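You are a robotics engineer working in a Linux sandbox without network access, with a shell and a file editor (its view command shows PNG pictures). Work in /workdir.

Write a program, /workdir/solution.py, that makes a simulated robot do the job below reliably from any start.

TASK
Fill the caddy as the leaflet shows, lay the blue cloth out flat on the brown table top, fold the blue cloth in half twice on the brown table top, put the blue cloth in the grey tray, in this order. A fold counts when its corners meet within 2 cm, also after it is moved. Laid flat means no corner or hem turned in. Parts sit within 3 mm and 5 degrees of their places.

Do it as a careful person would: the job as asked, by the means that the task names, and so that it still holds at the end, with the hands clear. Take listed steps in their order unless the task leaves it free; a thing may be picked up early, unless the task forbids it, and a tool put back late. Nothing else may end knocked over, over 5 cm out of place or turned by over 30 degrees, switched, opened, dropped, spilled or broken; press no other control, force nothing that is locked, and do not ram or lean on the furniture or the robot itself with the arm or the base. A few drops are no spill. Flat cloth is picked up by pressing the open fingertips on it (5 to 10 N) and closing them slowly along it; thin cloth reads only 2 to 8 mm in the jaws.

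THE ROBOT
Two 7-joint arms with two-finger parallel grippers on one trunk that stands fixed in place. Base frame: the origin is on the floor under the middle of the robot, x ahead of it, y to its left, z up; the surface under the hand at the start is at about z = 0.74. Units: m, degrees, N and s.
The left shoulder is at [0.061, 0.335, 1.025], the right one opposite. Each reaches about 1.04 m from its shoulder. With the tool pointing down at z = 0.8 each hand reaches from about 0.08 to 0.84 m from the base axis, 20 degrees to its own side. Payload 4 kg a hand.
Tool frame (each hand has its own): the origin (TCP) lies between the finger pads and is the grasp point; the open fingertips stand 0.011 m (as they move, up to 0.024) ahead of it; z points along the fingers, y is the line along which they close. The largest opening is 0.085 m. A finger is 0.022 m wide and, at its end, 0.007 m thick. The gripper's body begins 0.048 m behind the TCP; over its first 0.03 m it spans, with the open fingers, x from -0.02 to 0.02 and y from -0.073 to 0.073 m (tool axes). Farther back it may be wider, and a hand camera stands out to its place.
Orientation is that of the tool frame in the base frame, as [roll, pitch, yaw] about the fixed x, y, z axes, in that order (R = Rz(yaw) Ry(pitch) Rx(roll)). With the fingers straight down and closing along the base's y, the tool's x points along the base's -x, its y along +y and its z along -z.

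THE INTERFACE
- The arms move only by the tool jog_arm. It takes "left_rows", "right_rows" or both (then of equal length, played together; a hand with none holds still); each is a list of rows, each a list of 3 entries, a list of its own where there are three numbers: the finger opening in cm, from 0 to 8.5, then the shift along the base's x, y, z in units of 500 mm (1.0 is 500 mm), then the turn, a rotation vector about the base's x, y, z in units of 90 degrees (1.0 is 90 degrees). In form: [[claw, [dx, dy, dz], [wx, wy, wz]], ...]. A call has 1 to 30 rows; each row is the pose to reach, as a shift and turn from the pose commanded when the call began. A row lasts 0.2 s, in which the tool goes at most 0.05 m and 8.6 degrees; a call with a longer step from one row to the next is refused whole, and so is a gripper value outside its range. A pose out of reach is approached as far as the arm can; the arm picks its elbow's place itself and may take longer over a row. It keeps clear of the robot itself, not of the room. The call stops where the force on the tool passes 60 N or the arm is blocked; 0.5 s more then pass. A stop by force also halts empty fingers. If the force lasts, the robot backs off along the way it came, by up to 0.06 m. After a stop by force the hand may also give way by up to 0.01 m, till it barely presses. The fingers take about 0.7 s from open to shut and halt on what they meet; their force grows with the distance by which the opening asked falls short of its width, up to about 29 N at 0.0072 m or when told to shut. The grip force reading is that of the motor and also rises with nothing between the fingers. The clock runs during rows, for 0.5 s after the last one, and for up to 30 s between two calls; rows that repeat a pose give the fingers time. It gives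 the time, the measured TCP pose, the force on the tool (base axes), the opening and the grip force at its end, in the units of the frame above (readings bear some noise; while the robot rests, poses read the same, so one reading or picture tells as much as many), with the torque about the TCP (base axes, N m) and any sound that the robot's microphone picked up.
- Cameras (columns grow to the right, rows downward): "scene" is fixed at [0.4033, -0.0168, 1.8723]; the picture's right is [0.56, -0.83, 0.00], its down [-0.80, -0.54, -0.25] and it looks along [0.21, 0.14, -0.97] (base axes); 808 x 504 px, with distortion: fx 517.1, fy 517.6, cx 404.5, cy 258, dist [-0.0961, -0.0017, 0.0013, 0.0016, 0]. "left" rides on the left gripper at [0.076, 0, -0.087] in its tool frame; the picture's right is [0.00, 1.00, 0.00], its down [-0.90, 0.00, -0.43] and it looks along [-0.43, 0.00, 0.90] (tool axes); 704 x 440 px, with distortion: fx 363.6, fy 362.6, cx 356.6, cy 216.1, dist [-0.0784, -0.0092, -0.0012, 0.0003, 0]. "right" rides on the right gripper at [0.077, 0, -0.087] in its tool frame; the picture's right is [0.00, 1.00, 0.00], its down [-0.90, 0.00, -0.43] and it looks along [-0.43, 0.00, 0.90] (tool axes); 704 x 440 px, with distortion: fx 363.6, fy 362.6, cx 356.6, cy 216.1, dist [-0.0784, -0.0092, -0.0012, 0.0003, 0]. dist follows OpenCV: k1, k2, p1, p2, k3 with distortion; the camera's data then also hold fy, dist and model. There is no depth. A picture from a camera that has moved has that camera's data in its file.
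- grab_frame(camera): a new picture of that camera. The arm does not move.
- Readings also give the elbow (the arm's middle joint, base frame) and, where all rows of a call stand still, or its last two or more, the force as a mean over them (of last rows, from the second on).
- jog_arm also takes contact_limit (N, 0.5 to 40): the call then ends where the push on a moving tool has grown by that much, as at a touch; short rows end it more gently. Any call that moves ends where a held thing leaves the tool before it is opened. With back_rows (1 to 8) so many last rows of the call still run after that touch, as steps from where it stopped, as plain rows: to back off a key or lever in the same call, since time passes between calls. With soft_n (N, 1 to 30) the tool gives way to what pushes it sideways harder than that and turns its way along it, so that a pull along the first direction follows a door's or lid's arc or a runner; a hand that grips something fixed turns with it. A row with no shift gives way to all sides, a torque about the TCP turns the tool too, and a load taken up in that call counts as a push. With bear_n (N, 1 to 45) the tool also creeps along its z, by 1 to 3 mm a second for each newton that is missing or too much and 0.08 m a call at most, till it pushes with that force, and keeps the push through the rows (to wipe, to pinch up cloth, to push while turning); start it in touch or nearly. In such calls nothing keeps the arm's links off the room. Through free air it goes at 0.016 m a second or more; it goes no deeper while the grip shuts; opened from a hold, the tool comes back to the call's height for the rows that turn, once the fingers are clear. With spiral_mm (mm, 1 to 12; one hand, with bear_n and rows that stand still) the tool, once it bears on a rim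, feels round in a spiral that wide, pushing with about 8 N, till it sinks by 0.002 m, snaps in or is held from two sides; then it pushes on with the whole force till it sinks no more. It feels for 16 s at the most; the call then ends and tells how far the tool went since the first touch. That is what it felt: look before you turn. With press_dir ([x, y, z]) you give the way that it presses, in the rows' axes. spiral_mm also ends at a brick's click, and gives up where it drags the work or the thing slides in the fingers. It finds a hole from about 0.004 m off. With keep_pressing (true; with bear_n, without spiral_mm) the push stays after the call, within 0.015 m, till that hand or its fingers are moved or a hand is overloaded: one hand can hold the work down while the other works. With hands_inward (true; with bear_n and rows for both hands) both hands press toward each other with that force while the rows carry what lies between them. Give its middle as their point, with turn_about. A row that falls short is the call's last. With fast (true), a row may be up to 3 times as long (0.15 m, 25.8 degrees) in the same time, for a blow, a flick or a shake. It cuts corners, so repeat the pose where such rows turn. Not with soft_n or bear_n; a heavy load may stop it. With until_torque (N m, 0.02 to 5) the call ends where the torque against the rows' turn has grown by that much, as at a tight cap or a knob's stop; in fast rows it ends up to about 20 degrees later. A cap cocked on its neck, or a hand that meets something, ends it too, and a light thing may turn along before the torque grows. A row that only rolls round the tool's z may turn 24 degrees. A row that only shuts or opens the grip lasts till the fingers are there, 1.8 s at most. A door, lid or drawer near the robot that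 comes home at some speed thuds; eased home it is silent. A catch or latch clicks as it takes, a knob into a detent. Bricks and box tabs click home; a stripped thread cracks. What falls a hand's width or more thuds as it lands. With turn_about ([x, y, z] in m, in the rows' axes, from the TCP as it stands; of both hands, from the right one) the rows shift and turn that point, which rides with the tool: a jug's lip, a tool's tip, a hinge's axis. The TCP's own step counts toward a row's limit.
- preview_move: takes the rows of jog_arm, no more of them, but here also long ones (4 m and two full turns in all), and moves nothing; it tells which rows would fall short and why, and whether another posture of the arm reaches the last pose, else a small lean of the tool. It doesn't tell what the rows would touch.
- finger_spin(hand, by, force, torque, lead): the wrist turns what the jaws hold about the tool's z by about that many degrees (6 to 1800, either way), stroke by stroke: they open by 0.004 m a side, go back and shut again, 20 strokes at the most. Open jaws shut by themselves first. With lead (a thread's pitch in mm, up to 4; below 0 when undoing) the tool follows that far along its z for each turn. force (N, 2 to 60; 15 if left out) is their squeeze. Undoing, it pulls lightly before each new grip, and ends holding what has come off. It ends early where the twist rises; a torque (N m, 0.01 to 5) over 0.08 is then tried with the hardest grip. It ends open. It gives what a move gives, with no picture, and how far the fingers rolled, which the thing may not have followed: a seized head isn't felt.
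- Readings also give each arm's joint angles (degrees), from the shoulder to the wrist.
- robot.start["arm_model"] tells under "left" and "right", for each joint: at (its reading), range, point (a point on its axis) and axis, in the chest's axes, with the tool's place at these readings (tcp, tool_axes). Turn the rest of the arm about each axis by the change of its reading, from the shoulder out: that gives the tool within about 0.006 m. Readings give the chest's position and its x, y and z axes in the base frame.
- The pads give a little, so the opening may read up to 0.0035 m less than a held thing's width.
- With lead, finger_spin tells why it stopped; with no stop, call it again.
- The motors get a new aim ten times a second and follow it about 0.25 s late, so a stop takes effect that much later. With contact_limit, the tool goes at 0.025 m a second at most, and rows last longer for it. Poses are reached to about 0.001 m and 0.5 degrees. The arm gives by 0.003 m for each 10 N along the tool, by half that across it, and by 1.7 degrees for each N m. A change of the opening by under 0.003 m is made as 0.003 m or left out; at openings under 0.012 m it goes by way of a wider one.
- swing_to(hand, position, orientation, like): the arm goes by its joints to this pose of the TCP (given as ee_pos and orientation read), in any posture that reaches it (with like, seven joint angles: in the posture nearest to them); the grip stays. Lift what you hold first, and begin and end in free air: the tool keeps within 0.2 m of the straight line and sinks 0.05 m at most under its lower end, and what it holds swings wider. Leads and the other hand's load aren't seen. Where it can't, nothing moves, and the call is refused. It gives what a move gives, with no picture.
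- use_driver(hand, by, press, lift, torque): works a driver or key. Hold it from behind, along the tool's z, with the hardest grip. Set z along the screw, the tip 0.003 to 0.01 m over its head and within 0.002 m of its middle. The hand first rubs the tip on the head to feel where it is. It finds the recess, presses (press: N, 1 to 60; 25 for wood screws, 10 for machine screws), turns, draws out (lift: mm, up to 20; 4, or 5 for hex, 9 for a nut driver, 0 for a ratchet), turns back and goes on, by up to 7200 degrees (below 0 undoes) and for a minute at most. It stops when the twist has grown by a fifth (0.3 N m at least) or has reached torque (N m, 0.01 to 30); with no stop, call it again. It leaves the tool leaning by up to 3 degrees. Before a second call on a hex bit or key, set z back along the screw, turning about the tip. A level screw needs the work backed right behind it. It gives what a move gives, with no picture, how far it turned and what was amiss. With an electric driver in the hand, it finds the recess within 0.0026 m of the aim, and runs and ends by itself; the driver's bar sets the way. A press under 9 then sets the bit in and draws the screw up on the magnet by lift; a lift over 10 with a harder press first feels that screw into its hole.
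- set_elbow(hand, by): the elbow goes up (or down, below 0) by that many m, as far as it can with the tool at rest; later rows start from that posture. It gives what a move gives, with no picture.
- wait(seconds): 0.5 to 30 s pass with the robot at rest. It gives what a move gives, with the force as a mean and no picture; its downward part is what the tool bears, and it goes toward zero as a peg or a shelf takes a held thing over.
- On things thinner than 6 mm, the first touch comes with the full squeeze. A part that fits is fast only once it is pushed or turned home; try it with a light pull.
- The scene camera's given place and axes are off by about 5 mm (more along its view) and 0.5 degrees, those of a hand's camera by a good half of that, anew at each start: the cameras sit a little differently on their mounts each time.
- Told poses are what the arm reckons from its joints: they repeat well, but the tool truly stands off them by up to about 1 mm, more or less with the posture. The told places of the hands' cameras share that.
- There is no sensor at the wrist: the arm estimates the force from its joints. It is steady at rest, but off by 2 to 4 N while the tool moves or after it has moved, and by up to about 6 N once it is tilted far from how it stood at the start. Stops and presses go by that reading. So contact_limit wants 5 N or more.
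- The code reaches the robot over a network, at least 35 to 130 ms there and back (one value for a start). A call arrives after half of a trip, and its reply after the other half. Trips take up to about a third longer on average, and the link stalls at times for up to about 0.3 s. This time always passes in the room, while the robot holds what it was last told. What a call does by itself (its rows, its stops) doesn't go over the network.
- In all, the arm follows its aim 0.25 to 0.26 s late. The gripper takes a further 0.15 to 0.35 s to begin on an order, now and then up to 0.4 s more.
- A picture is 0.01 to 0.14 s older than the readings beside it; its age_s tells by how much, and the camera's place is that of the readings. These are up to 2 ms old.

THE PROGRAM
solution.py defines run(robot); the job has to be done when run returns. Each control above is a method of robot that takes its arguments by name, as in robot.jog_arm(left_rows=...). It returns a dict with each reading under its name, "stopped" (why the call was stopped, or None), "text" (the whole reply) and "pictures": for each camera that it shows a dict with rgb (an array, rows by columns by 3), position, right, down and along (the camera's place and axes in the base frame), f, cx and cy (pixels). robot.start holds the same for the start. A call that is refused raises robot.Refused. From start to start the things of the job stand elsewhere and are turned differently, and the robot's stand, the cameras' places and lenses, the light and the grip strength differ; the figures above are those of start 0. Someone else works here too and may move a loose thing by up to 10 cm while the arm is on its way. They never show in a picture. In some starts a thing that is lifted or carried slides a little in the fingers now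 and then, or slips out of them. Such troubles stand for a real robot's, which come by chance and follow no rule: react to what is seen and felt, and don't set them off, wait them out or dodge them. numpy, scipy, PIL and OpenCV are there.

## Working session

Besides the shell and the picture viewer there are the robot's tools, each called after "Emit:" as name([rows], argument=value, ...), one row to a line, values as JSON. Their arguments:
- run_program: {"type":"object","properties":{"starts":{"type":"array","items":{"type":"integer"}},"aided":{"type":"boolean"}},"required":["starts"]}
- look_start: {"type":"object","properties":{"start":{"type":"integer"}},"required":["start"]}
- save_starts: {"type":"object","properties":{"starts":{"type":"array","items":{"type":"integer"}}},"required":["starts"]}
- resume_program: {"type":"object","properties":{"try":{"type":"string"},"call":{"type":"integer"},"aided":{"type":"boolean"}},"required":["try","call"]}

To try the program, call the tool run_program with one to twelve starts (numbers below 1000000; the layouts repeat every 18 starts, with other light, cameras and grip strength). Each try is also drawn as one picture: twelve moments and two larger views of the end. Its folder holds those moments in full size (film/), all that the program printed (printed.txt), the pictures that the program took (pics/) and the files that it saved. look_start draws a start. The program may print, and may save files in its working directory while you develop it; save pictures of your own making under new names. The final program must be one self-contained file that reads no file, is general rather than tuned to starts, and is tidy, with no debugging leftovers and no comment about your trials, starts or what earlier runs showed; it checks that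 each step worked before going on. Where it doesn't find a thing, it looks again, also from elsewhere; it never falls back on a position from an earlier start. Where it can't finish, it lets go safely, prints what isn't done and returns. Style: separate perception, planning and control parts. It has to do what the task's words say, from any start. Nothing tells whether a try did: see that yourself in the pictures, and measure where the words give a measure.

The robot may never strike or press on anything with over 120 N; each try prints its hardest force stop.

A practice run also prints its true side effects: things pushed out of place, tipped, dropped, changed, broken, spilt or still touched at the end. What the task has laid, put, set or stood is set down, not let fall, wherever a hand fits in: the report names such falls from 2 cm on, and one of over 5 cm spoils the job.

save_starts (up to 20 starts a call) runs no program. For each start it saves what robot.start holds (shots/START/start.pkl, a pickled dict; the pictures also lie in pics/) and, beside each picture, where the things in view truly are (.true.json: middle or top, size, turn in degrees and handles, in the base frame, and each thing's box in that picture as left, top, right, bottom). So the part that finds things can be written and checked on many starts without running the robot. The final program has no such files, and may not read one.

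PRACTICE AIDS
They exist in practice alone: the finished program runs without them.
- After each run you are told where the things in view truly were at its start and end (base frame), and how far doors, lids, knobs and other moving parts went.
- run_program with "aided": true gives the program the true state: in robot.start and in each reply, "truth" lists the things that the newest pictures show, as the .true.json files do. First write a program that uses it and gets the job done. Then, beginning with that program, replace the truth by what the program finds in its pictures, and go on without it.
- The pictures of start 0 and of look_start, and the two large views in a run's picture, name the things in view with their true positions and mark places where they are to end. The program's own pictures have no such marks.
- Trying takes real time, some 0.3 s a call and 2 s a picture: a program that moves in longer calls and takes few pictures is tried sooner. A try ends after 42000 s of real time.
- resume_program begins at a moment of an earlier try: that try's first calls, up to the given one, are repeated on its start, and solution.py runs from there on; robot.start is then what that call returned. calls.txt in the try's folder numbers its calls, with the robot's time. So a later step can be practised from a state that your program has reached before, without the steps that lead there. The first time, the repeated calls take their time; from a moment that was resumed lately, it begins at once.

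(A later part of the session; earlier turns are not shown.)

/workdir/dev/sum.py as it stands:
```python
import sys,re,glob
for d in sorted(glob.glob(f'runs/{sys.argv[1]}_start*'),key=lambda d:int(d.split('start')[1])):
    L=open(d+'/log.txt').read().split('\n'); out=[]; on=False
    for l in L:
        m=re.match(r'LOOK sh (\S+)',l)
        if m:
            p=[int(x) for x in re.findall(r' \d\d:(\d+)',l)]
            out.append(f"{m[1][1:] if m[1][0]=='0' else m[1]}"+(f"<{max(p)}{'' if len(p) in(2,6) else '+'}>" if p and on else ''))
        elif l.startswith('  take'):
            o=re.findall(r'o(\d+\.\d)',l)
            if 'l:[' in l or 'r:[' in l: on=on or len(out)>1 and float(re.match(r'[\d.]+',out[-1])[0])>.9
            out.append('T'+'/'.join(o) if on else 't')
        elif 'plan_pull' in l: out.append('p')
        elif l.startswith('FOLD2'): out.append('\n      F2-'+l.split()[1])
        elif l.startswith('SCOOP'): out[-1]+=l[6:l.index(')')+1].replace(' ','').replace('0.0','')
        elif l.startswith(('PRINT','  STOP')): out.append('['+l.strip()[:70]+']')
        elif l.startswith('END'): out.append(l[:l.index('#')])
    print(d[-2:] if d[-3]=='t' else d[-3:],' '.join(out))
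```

```bash
cd /workdir && cat dev/r0.py dev/i7.py dev/j2.py dev/j3.py dev/i6.py; python3 dev/sum.py 037; python3 dev/sum.py 040
```

```text
def resume(robot,area,ml,mr):
    begin(robot); eyes.mounts={'left':np.array(ml)/1000,'right':np.array(mr)/1000}
    log('mount left',np.array(ml)); log('mount right',np.array(mr))
    if 'blue cloth' not in SPY.T: eyes.look('right')
    return ClothHands(arms,eyes,WorkArea(*area),SPY.T['blue cloth']['centre'][:2])
KNOWN={80: (254.0, [0.363, -0.348, 0.201], [0.78, 1.25, 2.96, -0.63, -0.37, -2.37], [-2.13, 3.34, 4.92, -0.32, -0.65, 0.3]), 87: (255.0, [0.33, -0.402, 0.057], [-0.74, 3.51, -1.76, 0.16, 0.28, 0.61], [-3.38, 2.99, 4.03, -0.18, 0.83, -0.42]), 89: (291.0, [0.33, -0.348, 0.204], [-1.24, 3.15, -0.57, -0.27, -0.8, -1.11], [-1.36, 3.93, -1.55, 0.07, -0.36, -1.77]), 82: (341.0, [0.33, -0.348, 0.336], [-1.21, -2.18, -4.03, -0.13, -1.04, -7.1], [-0.48, -0.18, 0.25, -0.01, 0.88, 2.99]), 85: (604.0, [0.366, -0.402, 0.222], [3.07, -0.07, -4.42, 0.52, -3.68, 13.24], [0.09, -0.22, -5.48, -0.09, 0.02, 2.27]), 88: (344.0, [0.366, -0.297, 0.258], [1.53, 2.76, 2.87, -0.46, 0.98, -4.14], [1.4, -0.85, 3.29, -0.32, -0.91, 0.7])}
def fold2_trial(H,cells,w,push,rows,off=0.0,inset=.009,fold_inset=.019,slack=.002):
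    cloth=H.look(); C0=corners(); near=np.argsort(C0[:,0])[:2]; a,b=cloth.side_toward(-90); u=unit(b-a); u=u*np.sign(u[0]); along=leftward(u)
    n=C0[near[np.argmin(C0[near]@at(u,0))],:2]; m=cloth.edge_near(n+cells*.01215*u); m=m+u*((n-m)@u+cells*.01215+off)
    spots={'left':cloth.edge_near(m+CLOTH/2*along)-fold_inset*along,'right':cloth.edge_near(m)+inset*along}
    P={h:tool_pose(h,at(m+((xy-m)@along)*along,TOUCH),bearing(-SIDE[h]*along)) for h,xy in spots.items()}
    hold=Hold(P,{'left':-90.,'right':-270.},90.,0.,jaws=w,push=push,slack=slack)
    H.come_down(P,w); arms.bear(H.closing_slides(hold),np.linspace(w,0,rows),push); o0=[arms.opening(h)*1e3 for h in HANDS]
    arms.rise(P,.014); eyes.look('right'); C1=corners(); far=[k for k in range(4) if k not in near]; near=sorted(near,key=lambda k:C0[k,2]); far=[next(j for j in far if (j-k)%2) for k in near]
    log(f'TRIAL k{cells} w{w} F{push} rows{rows} off{off*1e3:.0f} in{inset*1e3:.0f}: o {o0[0]:.1f}/{o0[1]:.1f} -> {arms.opening("left")*1e3:.1f}/{arms.opening("right")*1e3:.1f}',
        *[f'| c{k} z{(C0[k,2]-.74)*1e3:.0f} at{((arms.pose("right").xy-C0[k,:2])@u-cells*.01215)*1e3:+.0f} near{(C1[k,:2]-C0[k,:2])@u*1e3:.0f} far{(C0[j,:2]-C1[j,:2])@u*1e3:.0f}' for k,j in zip(near,far)])
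    H.release(HANDS); return hold
def uncurl(H,k,w0,w1,s=.028,push=8):
    C=corners(); u=unit(C[(k+2)%4,:2]-C[k,:2]); z=min(C[k,2]-.741,.0177); tip=C[k,:2]-u*(.0177-math.sqrt(.0177**2-z*z))
    h='left' if tip[1]>C[:,1].mean() else 'right'; p=fingertip_pose(h,tip+s*u,u,[])
    H.come_down({h:p},w0); arms.bear({h:np.zeros(2)},np.linspace(w0,w1,5),push); eyes.look(h); c=corners()[k]
    arms.rise([h],.04); eyes.look(h); d=corners()[k]; log(f'UNCURL c{k} w{w0}>{w1} z{(C[k,2]-.74)*1e3:.0f} in grip s{(c[:2]-tip)@u*1e3:.0f} z{(c[2]-.74)*1e3:.0f} o{arms.opening(h)*1e3:.1f} after s{(d[:2]-tip)@u*1e3:.0f} z{(d[2]-.74)*1e3:.0f}')
def run(robot):
    begin(robot); eyes.look('right'); T=SPY.T['blue cloth']; key=min([k for k in KNOWN if (k in(87,82,85))==(T['lies_open']>.8)],key=lambda k:abs(KNOWN[k][0]-robot.start['t'])); H=resume(SPY.r,*KNOWN[key][1:]); lab(H,key,T['lies_open']>.8)
def edge_pinch(cloth,way,w=4.4,inset=.011):
    a,b=cloth.side_toward(0); out=-leftward(unit(b-a))
    p=tool_pose('right',at(cloth.edge_near((a+b)/2)-inset*out,TOUCH),bearing(out)-180)
    return Hold({'right':p},{'right':way-180},0.,way,jaws=w,push=10.)
def lab(H,key,flat):
    F=Folding(H,None,[]); cloth=H.look(); hold=replace(plan_second_fold(cloth,OFF),jaws=W); C0=corners()
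    if SEQ:
        H.come_down(hold.pinches,W); arms.bear({'left':np.zeros(3)},np.linspace(W,0,5),10); eyes.look('right')
        arms.bear({'right':H.closing_slides(hold)['right']*2},np.linspace(W,0,5),10)
        arms.follow({h:[arms.pose(h).shifted(z*UP) for z in (.001,.002,.003,.014)] for h in HANDS}); snap(); log('  take',*[rel(h) for h in HANDS],pairs())
    else: H.take(hold)
    log('TRIAL',SEQ,W,OFF,'x off',((arms.pose('right').pos[0]-C0[:,0].mean())*1e3).round(1))
    end=np.array([.548,-.03]); cloth=F.lay_doubled(hold,end)
    for c in REHANG:
        hold=(plan_carrying if c==1 else edge_pinch)(cloth,0.); log('REHANG',c)
        if H.take(hold): cloth=F.lay_doubled(hold,end)
def centre_fold(cloth,aside,across):
    a,b=cloth.side_toward(-90); along=leftward(unit(b-a)); m=(a+b)/2+aside*leftward(along)
    p=tool_pose('right',at(m+across*along,TOUCH),bearing(along))
    return Hold({'right':p},{'right':-270.0},90.0,0.0,jaws=W,push=PUSH)
def lab(H,key,flat):
    F=Folding(H,None,[]); cloth=H.look(); C0=corners()
    hold=centre_fold(cloth,OFF,ACROSS) if ACROSS else replace(plan_second_fold(cloth,OFF),jaws=W,push=PUSH)
    H.take(hold); log('TRIAL',ACROSS,W,PUSH,'x off',((arms.pose('right').pos[0]-C0[:,0].mean())*1e3).round(1))
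    end=np.array([.548,-.03]); width=norm(H.span()) if not ACROSS else 0.; st=draping_stations(end,0.,HALF_DROP-(.012 if W>5.5 else 0))
    H.lift(hold,*st[0],width); snap(); log('  hang',((corners()-arms.pose('right').pos)*1e3).round().astype(int).tolist())
    H.lay(hold,st,width)
    if AGAIN:
        H.lift(hold,*st[0],width); snap(); log('  hang',((corners()-arms.pose('right').pos)*1e3).round().astype(int).tolist()); H.lay(hold,st,width)
    H.release(hold.pinches); H.look()
import random
_second=Folding.second
def centre_fold(cloth,aside):
    a,b=cloth.side_toward(-90); along=leftward(unit(b-a)); m=(a+b)/2+aside*leftward(along)
    p=tool_pose('right',at(m+0.075*along,TOUCH),bearing(along))
    return Hold({'right':p},{'right':-270.0},90.0,0.0,jaws=6.6,push=12.0)
def lab_take(self,plan,cloth,least=0.00265):
    for aside in (0,0.004,-0.004,0):
        hold=plan(cloth,aside)
        if len(self.hands.take(hold))==len(hold.pinches) and max(self.arms.opening(h) for h in hold.pinches)<0.007 and self.arms.opening('right')>least: return hold
        self.hands.undo(hold); cloth=self.hands.look()
    raise Trouble("it can't be pinched up")
def second(self,cloth):
    rnd=random.Random(int(abs(cloth.middle[0])*1e7))
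    x=max(self.area.near+0.185,0.535)
    y=leftmost_clear(min(self.area.left-0.03,self.tray.home.xy[1]+0.3,0.14),np.linspace(x-0.06,x,3),self.posts)
    end=np.array([x,y-0.057]); one=rnd.random()<.5; log('FOLD2','one hand' if one else 'two hands')
    plan=centre_fold if one else (lambda c,a: replace(plan_second_fold(c,a),jaws=6.0))
    cloth=self.lay_doubled(lab_take(self,plan,cloth),end)
    P=[(8,.028,10),(15,.028,10),(4,.030,12),(8,.022,10)]; rnd.shuffle(P)
    for p in P:
        if cloth.share>.36: break
        hold=plan_carrying(cloth,0.0,*p); got=self.hands.take(hold); o=self.arms.opening('right'); log('SCOOP',p,f'o{o*1e3:.1f}')
        if got and o>.00265: cloth=self.lay_doubled(hold,end)
        else: self.hands.release(['right'],3.0); cloth=self.hands.look()
    return cloth
Folding.second=second
66 .21 t .40 t .76 t .95 t .98 p .97 p 1.01 T2.0/2.0 .51<12> T3.2/4.1 .25<10> .25<10> T2.3 .28<11> END 01:7 02:9 03:5 12:5 13:6 23:11 
67 .35 t .86 t [STOP 135 stopped in row 20 (right hand): the held thing left the tool;] [PRINT cloth: stopped in row 20 (right hand): the held thing left the t] .53 t .95 p .97 p .97 p .98 p .97 t .97 t .98 p 1.00 p 1.00 p 1.01 t .99 p .99 p 1.01 T2.0/2.0 .50<22> T2.3/3.2 .26<23> .26<23> T2.3 .29<23> END 01:20 02:7 03:5 12:23 13:18 23:10 
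68 .24 t .65 t .70 t .96 t .94 p .99 p 1.00 T2.0/2.0 .50<9> T4.0/4.0 .25<11> .25<11> T3.2 .29<9> END 01:9 02:5 03:4 12:7 13:7 23:6 
69 .25 [PRINT cloth: the left arm fell short; looking again] .25 [PRINT cloth: the left arm fell short; looking again] .25 t [PRINT cloth: the left arm fell short; looking again] [PRINT not done: lay the cloth flat, fold it twice, put it in the tray ]
70 .22 t .34 t .44 t .44 t .39 t .77 t .95 t .98 t .99 p .96 p 1.02 T1.9/1.9 .51<10> T2.8/3.1 .27<32> .27<32> T0.0 .27<31> T0.0 .27<30> T0.3 .27<29> T0.0 .27<29> [PRINT not done: put it in the tray (it can't be pinched up)]
71 .25 t .54 t .76 t .81 t [PRINT cloth: the left arm fell short; looking again] .30 t .52 t .78 t [PRINT cloth: the right arm fell short; looking again] .76 t .87 t [PRINT not done: lay the cloth flat, fold it twice, put it in the tray ]
72 .21 t .72 t .97 p .96 p .96 p .99 T2.0/2.0 .51<4> T6.7/3.6 .27<26> .26<26> T2.0 .35<61> END 03:61 12:12 
73 .30 t .40 t .73 t .99 p .98 p 1.00 p 1.01 T2.1/2.1 .51<6> T3.7/2.8 .26<25> .26<25> T3.9 .30<49> END 01:4 02:3 03:8 12:5 13:11 23:7 
74 .21 t .49 t .71 t .97 p .98 p 1.01 T2.0/2.0 .51<7> T3.5/4.0 .26<16> .26<16> T2.9 .30<11> END 01:9 02:7 03:11 12:6 13:7 23:5 
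75 .21 t .67 t .97 p .99 p 1.00 p .99 T2.0/2.0 .51<19> T3.2/3.6 .26<26> .26<26> T4.0 .28<11> END 01:9 02:6 03:11 12:5 13:4 23:7 
76 .30 t .37 t .44 t .95 t .99 p .97 p 1.02 T2.4/1.9 .52<8> T2.4/1.9 .33<79> .33<79> T1.9 .38<42> END 03:3 12:42 
77 .26 t .41 t [PRINT cloth: the left arm fell short; looking again] .26 t .36 t .46 t [PRINT cloth: the left arm fell short; looking again] .33 t .46 t .87 t .90 t [PRINT not done: lay the cloth flat, fold it twice, put it in the tray ]
78 [STOP 52 stopped in row 7 (left hand): the held thing left the tool; th] [PRINT putty tub: stopped in row 7 (left hand): the held thing left the] [PRINT putty tub: it is not where it was; looking again] .21 t .46 t .89 t .93 p .98 p .97 p 1.00 T2.0/2.0 .51<8> 
      F2-one T2.9 .23<55+> T2.3(8,22,10) .24<53+> T2.9(15,28,10) .24<80+> T2.9(4,3,12) .24<72+> T4.0(8,28,10) .26<69+> .26<69+> T4.0 .27<63+> END 02:63 03:46 23:18 
79 [STOP 54 stopped in row 7 (left hand): the held thing left the tool; th] [PRINT putty tub: stopped in row 7 (left hand): the held thing left the] .23 t .33 t .78 t .90 p .92 p .99 p .99 T2.0/2.4 .51<8> 
      F2-one T2.8 .25<43> T2.4(8,28,10) .26<45> T2.4(15,28,10) .26<44> T2.4(4,3,12) .26<41> T2.8(8,22,10) .27<50> .27<50> T2.8 .31<57> END 01:53 02:57 03:38 12:7 13:16 23:20 
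80 .27 t .44 t .96 p .95 p 1.00 T2.0/2.0 .50<8> 
      F2-two T2.7/3.2 .26<54> T1.5(8,22,10) .26<54> T2.0(8,28,10) .26<53> T2.0(15,28,10) .27<53> T2.0(4,3,12) .29<53+> .29<53+> T2.5 .29<74+> END 03:35 12:26 13:73 
81 .26 t .43 t .46 t [PRINT cloth: it slipped out of the fingers; looking again] [STOP 139 stopped in row 13 (left hand): the arm was blocked; the comma] .26 t .35 t .74 t .71 t .92 p .94 p .97 t .99 p .98 p 1.00 T1.9/1.9 .50<8> 
      F2-one T2.3 .42<4> T2.3 .36<6> T6.1 .22<40> T2.7(4,3,12) .24<32> T2.3(8,22,10) .23<33> T2.7(8,28,10) .23<35> T2.7(15,28,10) .23<32> .23<32> T2.3 .26<31> END 01:14 02:14 03:31 12:17 13:29 23:24 
82 [STOP 16 stopped in row 4 (left hand): the held thing left the tool; th] [PRINT screen cleaner: stopped in row 4 (left hand): the held thing lef] .19 t .61 t .87 t .98 p .98 p .99 t 1.00 p .97 p .98 p .99 T2.0/2.0 .50<13> 
      F2-two T2.9/2.9 .27<47> T1.6(15,28,10) .27<47> T2.0(4,3,12) .26<45> T2.3(8,28,10) .26<45> T2.0(8,22,10) .27<44> .27<44> T2.0 .40<15+> END 03:15 
83 .28 t .56 t [STOP 124 stopped in row 5 (right hand): the held thing left the tool; ] [PRINT cloth: it slipped out of the fingers; looking again] .23 t .73 t .48 t .82 t .86 t .91 t .88 t .93 t .86 t .98 p 1.00 p .97 p 1.01 T2.0/2.0 .51<3> 
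      F2-one T2.7 .27<31> T3.2(8,28,10) .26<34> T2.5(4,3,12) .25<29> T3.2(8,22,10) .25<29> T2.5(15,28,10) .25<29> .25<29> T2.7 .29<51> END 01:36 02:46 03:6 12:26 13:39 23:51 
84 [STOP 52 stopped in row 5 (left hand): the held thing left the tool; th] [PRINT putty tub: stopped in row 5 (left hand): the held thing left the] .21 t .45 t .72 t .95 p .97 p .99 t .98 p .99 p .99 p .99 T2.0/2.0 .50<7> 
      F2-two T2.7/2.5 .46<15> T2.7/3.2 .24<53> T2.0(8,28,10) .24<48> T3.5(4,3,12) .26<78+> T2.0(15,28,10) .27<76+> T2.0(8,22,10) .27<75+> .27<75+> T1.5 .42<79+> END 03:79 
85 .35 t .91 t .98 p .99 p .98 t .99 t .98 p .99 p .98 t .99 t .99 p .98 p 1.02 t 1.01 p .98 p 1.00 t .97 p .99 t 1.00 p 1.00 p 1.00 t .99 p .99 T2.0/2.0 .51<24> 
      F2-one T2.7 .25<25> T1.6(15,28,10) .25<29> T2.7(4,3,12) .26<32> T1.6(8,22,10) .26<24> T1.6(8,28,10) .26<24> .26<24> T2.0 .28<50+> END 01:15 02:43 12:48 23:50 
86 .23 t [STOP 100 stopped in row 8 (left hand): the arm was blocked (arm near t] .69 t [STOP 117 stopped in row 5 (right hand): the held thing left the tool; ] [PRINT cloth: it slipped out of the fingers; looking again] .23 t .67 t .73 t .73 t .98 t .89 p .96 p .99 t .98 p .96 p 1.01 p .98 p 1.01 T2.0/2.0 .51<7> 
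      F2-one T2.4 .41<13> T11.7 .37<15> T5.5 .23<35> T5.3(8,28,10) .24<43> T9.7(15,28,10) .24<24> T9.9(4,3,12) .25<26> T7.9(8,22,10) .24<27> .24<27> T5.5 .27<38> END 01:37 02:35 03:38 12:2 13:2 23:4 
87 .25 t .43 t .74 t .94 p .96 p .99 T2.1/2.1 .49<16> 
      F2-one T2.3 .47<22> T2.3 .46<44> T2.8 .27<48> T2.1(8,28,10) .27<47> T1.6(15,28,10) .27<47> T2.3(4,3,12) .25<46> T1.6(8,22,10) .26<46> .26<46> T2.3 .29<55> END 01:44 02:37 03:35 12:10 13:55 23:48 
88 .22 t .65 t [PRINT cloth: it slipped out of the fingers; looking again] .26 t .58 t .97 p .99 p 1.00 p 1.01 p 1.01 T2.1/2.1 .50<6> 
      F2-two T2.7/2.7 .26<62> T2.1(8,22,10) .27<57> T2.1(15,28,10) .27<53> T2.4(8,28,10) .27<48> T2.1(4,3,12) .27<48> .27<48> T1.5 .34<64> END 01:27 23:64 
89 .24 t .47 t .78 t .98 p .98 p 1.02 p 1.01 T2.0/2.3 .50<7> 
      F2-two T2.6/3.3 .24<48> T2.3(8,28,10) .24<42> T2.6(8,22,10) .24<38> T3.3(4,3,12) .25<63> T2.3(15,28,10) .24<61> .24<61> T2.6 .27<65> END 01:10 02:16 03:65 12:16 13:65 23:50 
```

```bash
cd /workdir && cat dev/o.py dev/lib.py; for s in 66 67 68 70 72 73 74 75; do echo $s; ls runs/037_start$s/*.pkl | tail -16 | xargs -n1 basename | tr '\n' ' '; echo; done; cat dev/t29.py
```

```text
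# o.py out cols half res files... : ortho views round the cloth with true corners
exec(open('/workdir/dev/lib.py').read()); sys.path.insert(0,'dev'); import vis
def ortho(f,half,res,c=None):
    v,T,R=vw(f); t=T['blue cloth']; c=np.array(t['centre'][:2]) if c is None else c
    g=Grid(c-half,c+half,res); im=v.sample(v.rgb,g.level(.742))[::-1,::-1,::-1].clip(0,255).astype(np.uint8).copy()
    px=lambda q:(int(round((c[1]+half-q[1])/res))-1,int(round((c[0]+half-q[0])/res))-1)
    for k,q in enumerate(t['own_corners']):
        q=np.array(q); a=px(v.origin+(q-v.origin)*(.742-v.origin[2])/(q[2]-v.origin[2])); cv2.circle(im,a,3,(0,0,255),1); cv2.putText(im,str(k),(a[0]+5,a[1]-5),0,0.45,(0,255,255),1)
    d=f.split('/'); cv2.putText(im,f"{d[-2][:3]}/{d[-2][9:]} {d[-1][1:5]} {t['lies_open']}",(3,14),0,0.45,(255,255,255),1); return im
if __name__=='__main__':
    cv2.imwrite(sys.argv[1],vis.grid([ortho(f,float(sys.argv[3]),float(sys.argv[4])) for f in sys.argv[5:]],int(sys.argv[2])))
import glob,pickle,sys,os
for _f in sorted(glob.glob('/workdir/src/[0-5]*.py')): exec(compile(open(_f).read(),_f,'exec'))
def load(f):
    p,T,R=pickle.load(open(f,'rb')); return p,T,R
def rpose(R,h): return pose_of(R[h+'_ee_pos'],Rotation.from_euler('xyz',R[h+'_orientation'],degrees=True),-180)
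S12=[1,2,3,4,5,7,8,9,10,13,14,17]
import re,json
def mounts(d):
    M={h:np.zeros(6) for h in HANDS}
    for l in open(d+'/log.txt'):
        m=re.match(r'mount (\w+) \[(.*)\]',l)
        if m: M[m[1]]=np.array(m[2].split(),float)/1000
    if int(os.path.basename(d)[:3])<=17:
        if d not in _MC:
            _MC[d]={}
            for h in HANDS:
                L=[load(f) for f in sorted(glob.glob(d+f'/p*{h[0]}_dev_survey.pkl'))[:3]]; _MC[d][h]=find_mount([l[0] for l in L],rpose(L[-1][2],h),L[-1][2][h+'_opening'])
        return _MC[d]
    return M
_MC={}
def vw(f):
    p,T,R=load(f); h='left' if os.path.basename(f)[4]=='l' else 'right'; return View(p,mounts(os.path.dirname(f))[h],R[h+'_opening']),T,R
D18=[f'runs/016_start{s}' for s in(1,3,7,9,10,14)]+[f'runs/017_start{s}' for s in(18,20,22,23,24,26,29,30,31,33,34,35)]
def survey(d):
    L=[vw(f) for f in sorted(glob.glob(d+'/p*survey.pkl'))[:6]]; return [l[0] for l in L],L[-1][1]
np.set_printoptions(precision=2,suppress=True,linewidth=170)
66
p225l_snap.pkl p226r_snap.pkl p230l_look.pkl p231r_look.pkl p235r_look.pkl p238r_look.pkl p247r_look.pkl p250r_look.pkl p252l_look.pkl p253r_look.pkl p259r_snap.pkl p263r_snap.pkl p267l_look.pkl p268r_look.pkl p272r_look.pkl p275r_look.pkl 
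67
p308l_snap.pkl p309r_snap.pkl p313l_look.pkl p314r_look.pkl p318r_look.pkl p321r_look.pkl p330r_look.pkl p333r_look.pkl p335l_look.pkl p336r_look.pkl p342r_snap.pkl p346r_snap.pkl p351l_look.pkl p352r_look.pkl p356r_look.pkl p359r_look.pkl 
68
p214l_look.pkl p215r_look.pkl p219r_look.pkl p222r_look.pkl p231r_look.pkl p234r_look.pkl p236l_look.pkl p237r_look.pkl p243r_snap.pkl p247r_snap.pkl p251l_look.pkl p252r_look.pkl p256r_look.pkl p259r_look.pkl p268r_look.pkl p271r_look.pkl 
70
p317r_look.pkl p320r_look.pkl p322l_look.pkl p323r_look.pkl p329r_snap.pkl p335l_look.pkl p336r_look.pkl p342r_snap.pkl p348l_look.pkl p349r_look.pkl p355r_snap.pkl p361l_look.pkl p362r_look.pkl p368r_snap.pkl p374l_look.pkl p375r_look.pkl 
72
p175l_snap.pkl p176r_snap.pkl p180l_look.pkl p181r_look.pkl p185r_look.pkl p188r_look.pkl p196r_look.pkl p199r_look.pkl p201l_look.pkl p202r_look.pkl p208r_snap.pkl p212r_snap.pkl p217l_look.pkl p218r_look.pkl p222r_look.pkl p225r_look.pkl 
73
p202l_look.pkl p203r_look.pkl p207r_look.pkl p210r_look.pkl p219r_look.pkl p222r_look.pkl p224l_look.pkl p225r_look.pkl p231r_snap.pkl p235r_snap.pkl p240l_look.pkl p241r_look.pkl p245r_look.pkl p248r_look.pkl p257r_look.pkl p260r_look.pkl 
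74
p193l_snap.pkl p194r_snap.pkl p198l_look.pkl p199r_look.pkl p203r_look.pkl p206r_look.pkl p215r_look.pkl p218r_look.pkl p220l_look.pkl p221r_look.pkl p227r_snap.pkl p231r_snap.pkl p236l_look.pkl p237r_look.pkl p241r_look.pkl p244r_look.pkl 
75
p191l_snap.pkl p192r_snap.pkl p196l_look.pkl p197r_look.pkl p201r_look.pkl p204r_look.pkl p212r_look.pkl p215r_look.pkl p217l_look.pkl p218r_look.pkl p224r_snap.pkl p228r_snap.pkl p233l_look.pkl p234r_look.pkl p238r_look.pkl p241r_look.pkl 
exec(open('/workdir/dev/lib.py').read())
for d in sorted(glob.glob('runs/037_start*')+glob.glob('runs/040_start*'))+sys.argv[1:]:
    L=open(d+'/log.txt').read().split('\n'); prev=None; out=[]
    for i,l in enumerate(L):
        if l.startswith('LOOK'): prev=(float(l.split()[2]),np.array(json.loads(re.search(r'\[\[.*\]\]',l)[0])),l)
        if l.startswith('  take') and i+2<len(L) and L[i+1].startswith('  lay') and prev[0]>.35 and ('l:[' in l or 'r:[' in l):
            nx=L[i+2]; C1=np.array(json.loads(re.search(r'\[\[.*\]\]',nx)[0])); C0=prev[1]
            T=[load(sorted(glob.glob(d+f"/p{int(re.search(r'#(\d+)',x)[1])+1:03d}*"))[0]) for x in (l,L[i+1])]
            hs=[h for h in HANDS if T[0][2][h+'_opening']<.02]
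            if prev[0]>.9:
                order=np.argsort(-C0[:,0]) ; ax=1; flip=None
            else:
                order=sorted(range(4),key=lambda k:(C0[k,0]<C0[:,0].mean(), -C0[k,2] if C0[k,0]>C0[:,0].mean() else C0[k,2])); ax=0
            def dist(t):
                R=t[2]; c=np.array(t[1]['blue cloth']['own_corners']); p=rpose(R,'right'); u=p.rotation.apply([0,1,0]); return np.abs((c-p.pos)@u)*1e3
            a,b=dist(T[0]),dist(T[1])
            if prev[0]>.9: order=np.argsort(C1[:,2])
            sp=max(int(x) for x in re.findall(r' \d\d:(\d+)',nx))
            out.append(('F1 ' if prev[0]>.9 else f'F2x{len(hs)} ')+' '.join(f'c{k}:{a[k]:.0f}>{b[k]:.0f}' for k in order)+f' ={sp}')
    if out: print(d[5:8],d[-2:],' | '.join(out))
```

```bash
cd /workdir && cat src/20_view.py | sed -n 1,140p
```

```text
# ---------------------------------------------------------------- perception: cameras

class View:
    """A picture and its camera. mount corrects the told place: a shift and a turn in the camera's axes."""

    def __init__(self, picture, mount=(0.0,) * 6, opening=OPEN / 100):
        told = np.array([picture["right"], picture["down"], picture["along"]], float)
        self.origin = np.asarray(picture["position"], float) + np.asarray(mount[:3]) @ told
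        self.axes = cv2.Rodrigues(np.asarray(mount[3:], float))[0] @ told
        self.matrix = np.array([[picture["f"], 0, picture["cx"]], [0, picture["fy"], picture["cy"]], [0, 0, 1.0]])
        self.distortion = np.asarray(picture["dist"], float)
        self.picture, self.opening = picture, opening

    @cached_property
    def rgb(self):
        return np.asarray(self.picture["rgb"], np.float32)

    @cached_property
    def gripper(self):
        """The pixels that the hand's own fingers may cover."""
        wide = np.array([(0.3, 0.11), (0.46, 0.11), (0.72, 0.38), (1.1, 0.4), (1.1, 0.7), (0.41, 0.7), (0.28, 0.32)])
        shut = np.array([(-0.01, 0.04), (0.11, 0.04), (0.24, 0.22), (0.85, 0.45), (0.85, 0.7), (-0.01, 0.7), (-0.01, 0.3)])
        finger = shut + (wide - shut) * self.opening / (OPEN / 100)
        mask = np.zeros(self.rgb.shape[:2], np.uint8)
        for side in (-1, 1):
            cv2.fillPoly(mask, [np.int32(finger * [side, 1] * self.matrix[0, 0] + self.matrix[:2, 2])], 1)
        return mask > 0

    @cached_property
    def tones(self):
        """Lightness, redness and yellowness against the brown of the table, which fills most of a picture."""
        red, green, blue = np.log(cv2.GaussianBlur(self.rgb, (0, 0), 0.8) + 4).transpose(2, 0, 1)
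        tones = np.dstack([green, red - green, green - blue])
        brown = (red > green) & (red < green + 0.3) & (green > blue) & ~self.gripper
        return tones - np.median(tones[brown if brown.any() else ~self.gripper], 0)

    def project(self, points):
        local = (np.asarray(points, float) - self.origin) @ self.axes.T
        depth = np.maximum(local[..., 2], 1e-3)
        x, y = local[..., 0] / depth, local[..., 1] / depth
        r2 = x * x + y * y
        k1, k2, p1, p2, k3 = self.distortion
        radial = 1 + r2 * (k1 + r2 * (k2 + r2 * k3))
        u = (x * radial + 2 * p1 * x * y + p2 * (r2 + 2 * x * x)) * self.matrix[0, 0] + self.matrix[0, 2]
        v = (y * radial + 2 * p2 * x * y + p1 * (r2 + 2 * y * y)) * self.matrix[1, 1] + self.matrix[1, 2]
        return np.where((r2 < 2.2)[..., None], np.stack([u, v], -1), -1000.0)

    def rays(self, pixels):
        pixels = np.asarray(pixels, float)
        flat = cv2.undistortPoints(pixels.reshape(-1, 1, 2), self.matrix, self.distortion).reshape(pixels.shape)
        return np.concatenate([flat, np.ones(flat.shape[:-1] + (1,))], -1) @ self.axes

    def on_level(self, pixels, z):
        rays = self.rays(pixels)
        return self.origin + rays * ((z - self.origin[2]) / rays[..., 2:])

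    def shows(self, points, border=3):
        pixels = self.project(points)
        rows, columns = self.picture["rgb"].shape[:2]
        return np.all((pixels > border) & (pixels < [columns - 1 - border, rows - 1 - border]), -1)

    def sample(self, image, points, outside=0.0):
        return read_pixels(image, self.project(points), outside)

    def seen(self, image, points):
        """As sample, with nan where the picture ends or the fingers are in the way."""
        return self.sample(np.where(self.gripper, np.nan, image).astype(np.float32), points, np.nan)


def read_pixels(image, pixels, outside=0.0):
    """The image at these (column, row) places."""
    places = np.asarray(pixels, np.float32)
    table = places.reshape(-1, places.shape[-2], 2)
    values = cv2.remap(image, table[..., 0], table[..., 1], cv2.INTER_LINEAR, borderValue=(outside,) * 4)
    return values.reshape(places.shape[:-1] + image.shape[2:])


class Grid:
    """A level raster whose rows run along x and whose columns run along y."""

    def __init__(self, low, high, pitch):
        self.low, self.pitch = np.array(low, float), pitch
        self.xy = np.stack(np.meshgrid(*(np.arange(a, b, pitch) for a, b in zip(low, high)), indexing="ij"), -1)
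        self.shape = self.xy.shape[:2]

    def level(self, z):
        return np.dstack([self.xy, np.full(self.shape, z)])

    def outline(self, mask):
        """The mask's outer edge, counter-clockwise in steps of one pitch."""
        contour = max(cv2.findContours(mask.astype(np.uint8), cv2.RETR_EXTERNAL, cv2.CHAIN_APPROX_NONE)[0], key=len)
        ring = ndimage.gaussian_filter1d(contour[:, 0, ::-1].astype(float), 1.2, axis=0, mode="wrap")
        if cv2.contourArea(ring.astype(np.float32), oriented=True) < 0:
            ring = ring[::-1]
        ring = np.vstack([ring, ring[:1]])
        length = np.r_[0, np.cumsum(np.linalg.norm(np.diff(ring, axis=0), axis=1))]
        even = np.column_stack([np.interp(np.arange(length[-1]), length, ring[:, k]) for k in (0, 1)])
        return self.low + even * self.pitch


def largest_patch(mask):
    labels, count = ndimage.label(mask)
    return labels == 1 + np.argmax(np.bincount(labels.ravel())[1:]) if count else mask


def edges_near(image, pixels, normals, reach):
    """Along each normal, where a grey image rises or a colour image changes most steeply, and how steeply."""
    steps = np.arange(-reach - 1, reach + 1.01, 0.25)
    profile = read_pixels(image, pixels[:, None] + steps[None, :, None] * normals[:, None], np.nan)
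    slope = np.nan_to_num(ndimage.gaussian_filter1d(profile, 3, axis=1, order=1, mode="nearest")) * 4
    if slope.ndim == 3:
        slope = np.linalg.norm(slope, axis=2)
    best = 4 + np.argmax(slope[:, 4:-4], 1)
    rows = np.arange(len(pixels))
    before, peak, after = (slope[rows, best + k] for k in (-2, 0, 2))
    fine = np.clip(0.25 * (before - after) / np.minimum(before - 2 * peak + after, -1e-9), -0.5, 0.5)
    return pixels + (steps[best] + fine)[:, None] * normals, peak


def fit_edges(views, images, model, start, spread, reaches):
    """Moves a model till its edges lie on those of the views' images, which are nan where something is in the way.
    model(values, view) gives points on its edges and the edges' directions; spread is how far the values
    may be off. Returns the values and the share of the points in sight that found their edge."""
    start, spread = np.asarray(start, float), np.asarray(spread, float)
    steps, share = np.zeros(len(start)), 0.0
    for reach in reaches:
        matches, sought = [], 0
        for view, image in zip(views, images):
            points, tangents = model(start + steps * spread, view)
            pixels = view.project(points)
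            normals = (view.project(points + 0.001 * tangents) - pixels)[:, ::-1] * [1, -1]
            normals /= np.maximum(np.linalg.norm(normals, axis=1, keepdims=True), 1e-9)
            found, steepness = edges_near(image, pixels, normals, reach)
            in_sight = view.shows(points, 6) & ~np.isnan(read_pixels(image, pixels)[:, 0])
            clear = in_sight & (steepness > 0.22)
            matches.append((view, clear, found[clear], normals[clear]))
            sought += in_sight.sum()
        if sum(match[1].sum() for match in matches) < 16:
            return start, 0.0
```

```bash
cd /workdir && R=runs/037_start; python3 dev/o.py tmp/a.png 4 0.11 0.0006 ${R}66/p253r_look.pkl ${R}67/p336r_look.pkl ${R}68/p237r_look.pkl ${R}70/p323r_look.pkl ${R}72/p202r_look.pkl ${R}73/p225r_look.pkl ${R}74/p221r_look.pkl ${R}75/p218r_look.pkl; python3 dev/t29.py | head -12; for s in 66 67 68 70 72 73 74 75; do echo $s; grep "^LOOK sh 0.2" ${R}$s/log.txt | tail -3 | cut -c1-220; done
```

```text
037 66 F1 c0:130>130 c1:131>133 c3:128>130 c2:129>131 =12 | F2x2 c2:128>123 c1:131>132 c0:131>133 c3:124>129 =10
037 67 F1 c0:133>130 c3:133>129 c2:130>127 c1:122>123 =22 | F2x2 c2:132>123 c3:133>133 c0:130>132 c1:119>125 =23
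037 68 F1 c0:128>127 c1:126>124 c3:128>126 c2:131>132 =9 | F2x2 c3:131>125 c0:127>127 c1:130>133 c2:126>132 =11
037 70 F1 c0:131>130 c1:130>132 c2:130>123 c3:128>130 =10 | F2x2 c0:133>121 c1:133>131 c2:131>131 c3:115>106 =32
037 72 F1 c0:132>129 c1:126>129 c2:131>132 c3:132>130 =4 | F2x2 c2:117>112 c3:128>117 c0:130>133 c1:127>131 =26
037 73 F1 c1:132>129 c2:131>134 c0:130>131 c3:129>133 =6 | F2x2 c3:114>108 c2:128>131 c1:131>133 c0:130>131 =25
037 74 F1 c1:131>129 c2:132>133 c0:129>133 c3:129>130 =7 | F2x2 c3:126>123 c2:131>132 c1:133>136 c0:134>135 =16
037 75 F1 c0:131>135 c1:126>118 c2:129>129 c3:129>130 =19 | F2x2 c0:119>115 c1:107>116 c2:128>131 c3:129>130 =26
037 76 F1 c1:130>133 c2:131>129 c0:133>134 c3:131>133 =8 | F2x2 c0:133>133 c1:137>112 c2:134>182 c3:131>133 =79
040 78 F1 c3:132>133 c0:127>131 c2:128>130 c1:132>128 =8 | F2x1 c1:123>55 c0:130>68 c3:119>117 c2:118>113 =55
040 79 F1 c1:124>129 c2:131>130 c3:131>133 c0:132>131 =8 | F2x1 c0:120>92 c1:119>125 c2:121>127 c3:121>126 =43
040 80 F1 c0:128>129 c2:131>133 c3:131>129 c1:130>131 =8 | F2x2 c1:118>90 c0:125>135 c2:117>117 c3:113>115 =54
66
LOOK sh 0.25 L[143,140,132,141] d[196,198] g[(6,88),(4,89),(9,86),(6,91)] sw[4,5,5,5] 01:7 02:10 03:5 12:10 13:5 23:6 #231 t361 rt3103 [[397,-33,1],[398,-26,1],[407,-31,1],[401,-30,3]] 0.26
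LOOK sh 0.25 L[143,140,132,143] d[196,198] g[(7,87),(3,90),(10,84),(4,95)] sw[3,5,5,7] 01:7 02:10 03:5 12:10 13:5 23:6 #253 t394 rt3226 [[397,-33,1],[398,-26,1],[407,-31,1],[401,-30,3]] 0.26
LOOK sh 0.28 L[148,143,144,152] d[208,207] g[(5,91),(7,94),(6,91),(6,92)] sw[6,8,6,8] 01:7 02:9 03:5 12:5 13:6 23:11 #268 t417 rt3517 [[453,-250,5],[460,-251,6],[460,-256,5],[456,-246,6]] 0.26
67
LOOK sh 0.26 L[144,139,140,146] d[201,201] g[(2,93),(8,87),(5,93),(2,93)] sw[6,4,5,4] 01:22 02:9 03:3 12:23 13:22 23:11 #314 t517 rt3876 [[413,-65,2],[420,-55,20],[422,-67,1],[412,-62,1]] 0.27
LOOK sh 0.26 L[140,140,146,142] d[200,201] g[(9,87),(3,94),(2,92),(1,95)] sw[5,4,3,6] 01:22 02:9 03:3 12:23 13:22 23:11 #336 t554 rt3994 [[413,-65,2],[420,-55,20],[422,-67,1],[412,-62,1]] 0.27
LOOK sh 0.29 L[151,146,147,148] d[210,208] g[(7,89),(7,89),(4,94),(6,91)] sw[7,5,5,6] 01:20 02:7 03:5 12:23 13:18 23:10 #352 t578 rt4145 [[517,-312,9],[521,-299,23],[522,-314,5],[515,-307,8]] 0.26
68
LOOK sh 0.25 L[144,145,141,142] d[200,204] g[(3,93),(2,90),(4,89),(3,91)] sw[3,3,3,4] 01:7 02:7 03:4 12:6 13:11 23:10 #215 t358 rt3315 [[405,-54,2],[399,-50,2],[400,-54,7],[408,-56,1]] 0.25
LOOK sh 0.25 L[144,144,142,142] d[200,205] g[(3,94),(2,89),(4,88),(2,91)] sw[3,2,3,3] 01:7 02:7 03:4 12:6 13:11 23:10 #237 t393 rt3461 [[405,-54,2],[399,-50,2],[400,-54,7],[408,-56,1]] 0.25
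LOOK sh 0.29 L[149,150,147,152] d[213,210] g[(6,90),(8,90),(6,90),(7,91)] sw[6,7,5,7] 01:9 02:5 03:4 12:7 13:7 23:6 #252 t416 rt3678 [[457,-272,7],[452,-264,8],[453,-271,10],[455,-269,5]] 0.26
70
LOOK sh 0.27 L[148,152,139,141] d[203,206] g[(8,91),(6,92),(5,94),(3,97)] sw[8,8,5,4] 01:12 02:11 03:19 12:8 13:30 23:26 #349 t561 rt4438 [[418,20,1],[408,25,6],[408,17,5],[431,6,1]] 0.27
LOOK sh 0.27 L[147,153,140,141] d[205,206] g[(9,89),(3,99),(3,95),(4,97)] sw[8,10,4,5] 01:12 02:11 03:19 12:7 13:29 23:25 #362 t578 rt4544 [[418,22,1],[408,26,6],[408,19,5],[430,7,1]] 0.27
LOOK sh 0.27 L[146,152,140,142] d[204,207] g[(7,89),(7,91),(4,93),(3,97)] sw[5,10,4,5] 01:11 02:11 03:18 12:7 13:29 23:25 #375 t597 rt4625 [[417,24,1],[408,29,6],[407,22,5],[429,10,1]] 0.27
72
LOOK sh 0.21 01:58 #90 t123 rt565 [[476,161,5],[530,139,1],[619,33,30],[599,256,1]] 0.22
LOOK sh 0.27 L[142,147,142,148] d[207,203] g[(5,89),(2,96),(2,95),(1,100)] sw[2,5,4,6] 01:5 02:21 03:26 12:20 13:21 23:24 #181 t278 rt2355 [[415,16,1],[418,20,3],[436,12,1],[432,36,1]] 0.26
LOOK sh 0.26 L[143,146,143,147] d[206,203] g[(5,90),(2,95),(1,96),(1,99)] sw[3,4,4,6] 01:5 02:21 03:26 12:20 13:21 23:24 #202 t311 rt2475 [[415,16,1],[418,20,3],[436,12,1],[432,36,1]] 0.26
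73
LOOK sh 0.26 L[144,141,146,142] d[200,205] g[(3,98),(8,87),(5,87),(6,87)] sw[8,2,4,6] 01:3 02:6 03:24 12:4 13:25 23:23 #203 t329 rt2828 [[403,-23,3],[402,-21,1],[404,-17,1],[427,-21,1]] 0.26
LOOK sh 0.26 L[143,140,148,143] d[201,206] g[(3,96),(8,86),(5,86),(5,86)] sw[7,1,5,4] 01:3 02:6 03:24 12:4 13:25 23:23 #225 t362 rt2959 [[403,-23,3],[402,-21,1],[404,-17,1],[427,-21,1]] 0.26
74
LOOK sh 0.21 01:57 #91 t140 rt607 [[406,75,14],[452,44,1],[563,-50,1],[509,131,5]] 0.21
LOOK sh 0.26 L[149,145,142,137] d[201,204] g[(9,86),(3,88),(2,92),(5,88)] sw[9,3,3,4] 01:9 02:10 03:16 12:4 13:12 23:8 #199 t338 rt2798 [[394,-35,10],[394,-32,2],[398,-32,1],[406,-31,1]] 0.26
LOOK sh 0.26 L[149,144,144,136] d[202,203] g[(9,86),(3,89),(2,92),(6,88)] sw[9,3,5,3] 01:9 02:10 03:16 12:4 13:12 23:8 #221 t377 rt2963 [[394,-35,10],[394,-32,2],[398,-32,1],[406,-31,1]] 0.26
75
LOOK sh 0.26 L[146,141,144,143] d[201,205] g[(3,92),(7,85),(5,89),(3,85)] sw[7,1,5,1] 01:23 02:16 03:16 12:26 13:24 23:4 #197 t312 rt2431 [[431,-91,1],[430,-68,3],[415,-89,1],[416,-87,4]] 0.26
LOOK sh 0.26 L[146,142,141,144] d[202,204] g[(3,93),(7,86),(4,92),(3,86)] sw[7,2,4,2] 01:23 02:16 03:16 12:26 13:24 23:4 #218 t348 rt2548 [[431,-91,1],[430,-68,3],[415,-89,1],[416,-87,4]] 0.26
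LOOK sh 0.28 L[150,154,146,151] d[211,214] g[(6,88),(3,90),(7,88),(6,87)] sw[4,7,5,4] 01:9 02:6 03:11 12:5 13:4 23:7 #234 t376 rt2871 [[563,-354,5],[555,-351,6],[557,-356,6],[553,-351,9]] 0.26
```

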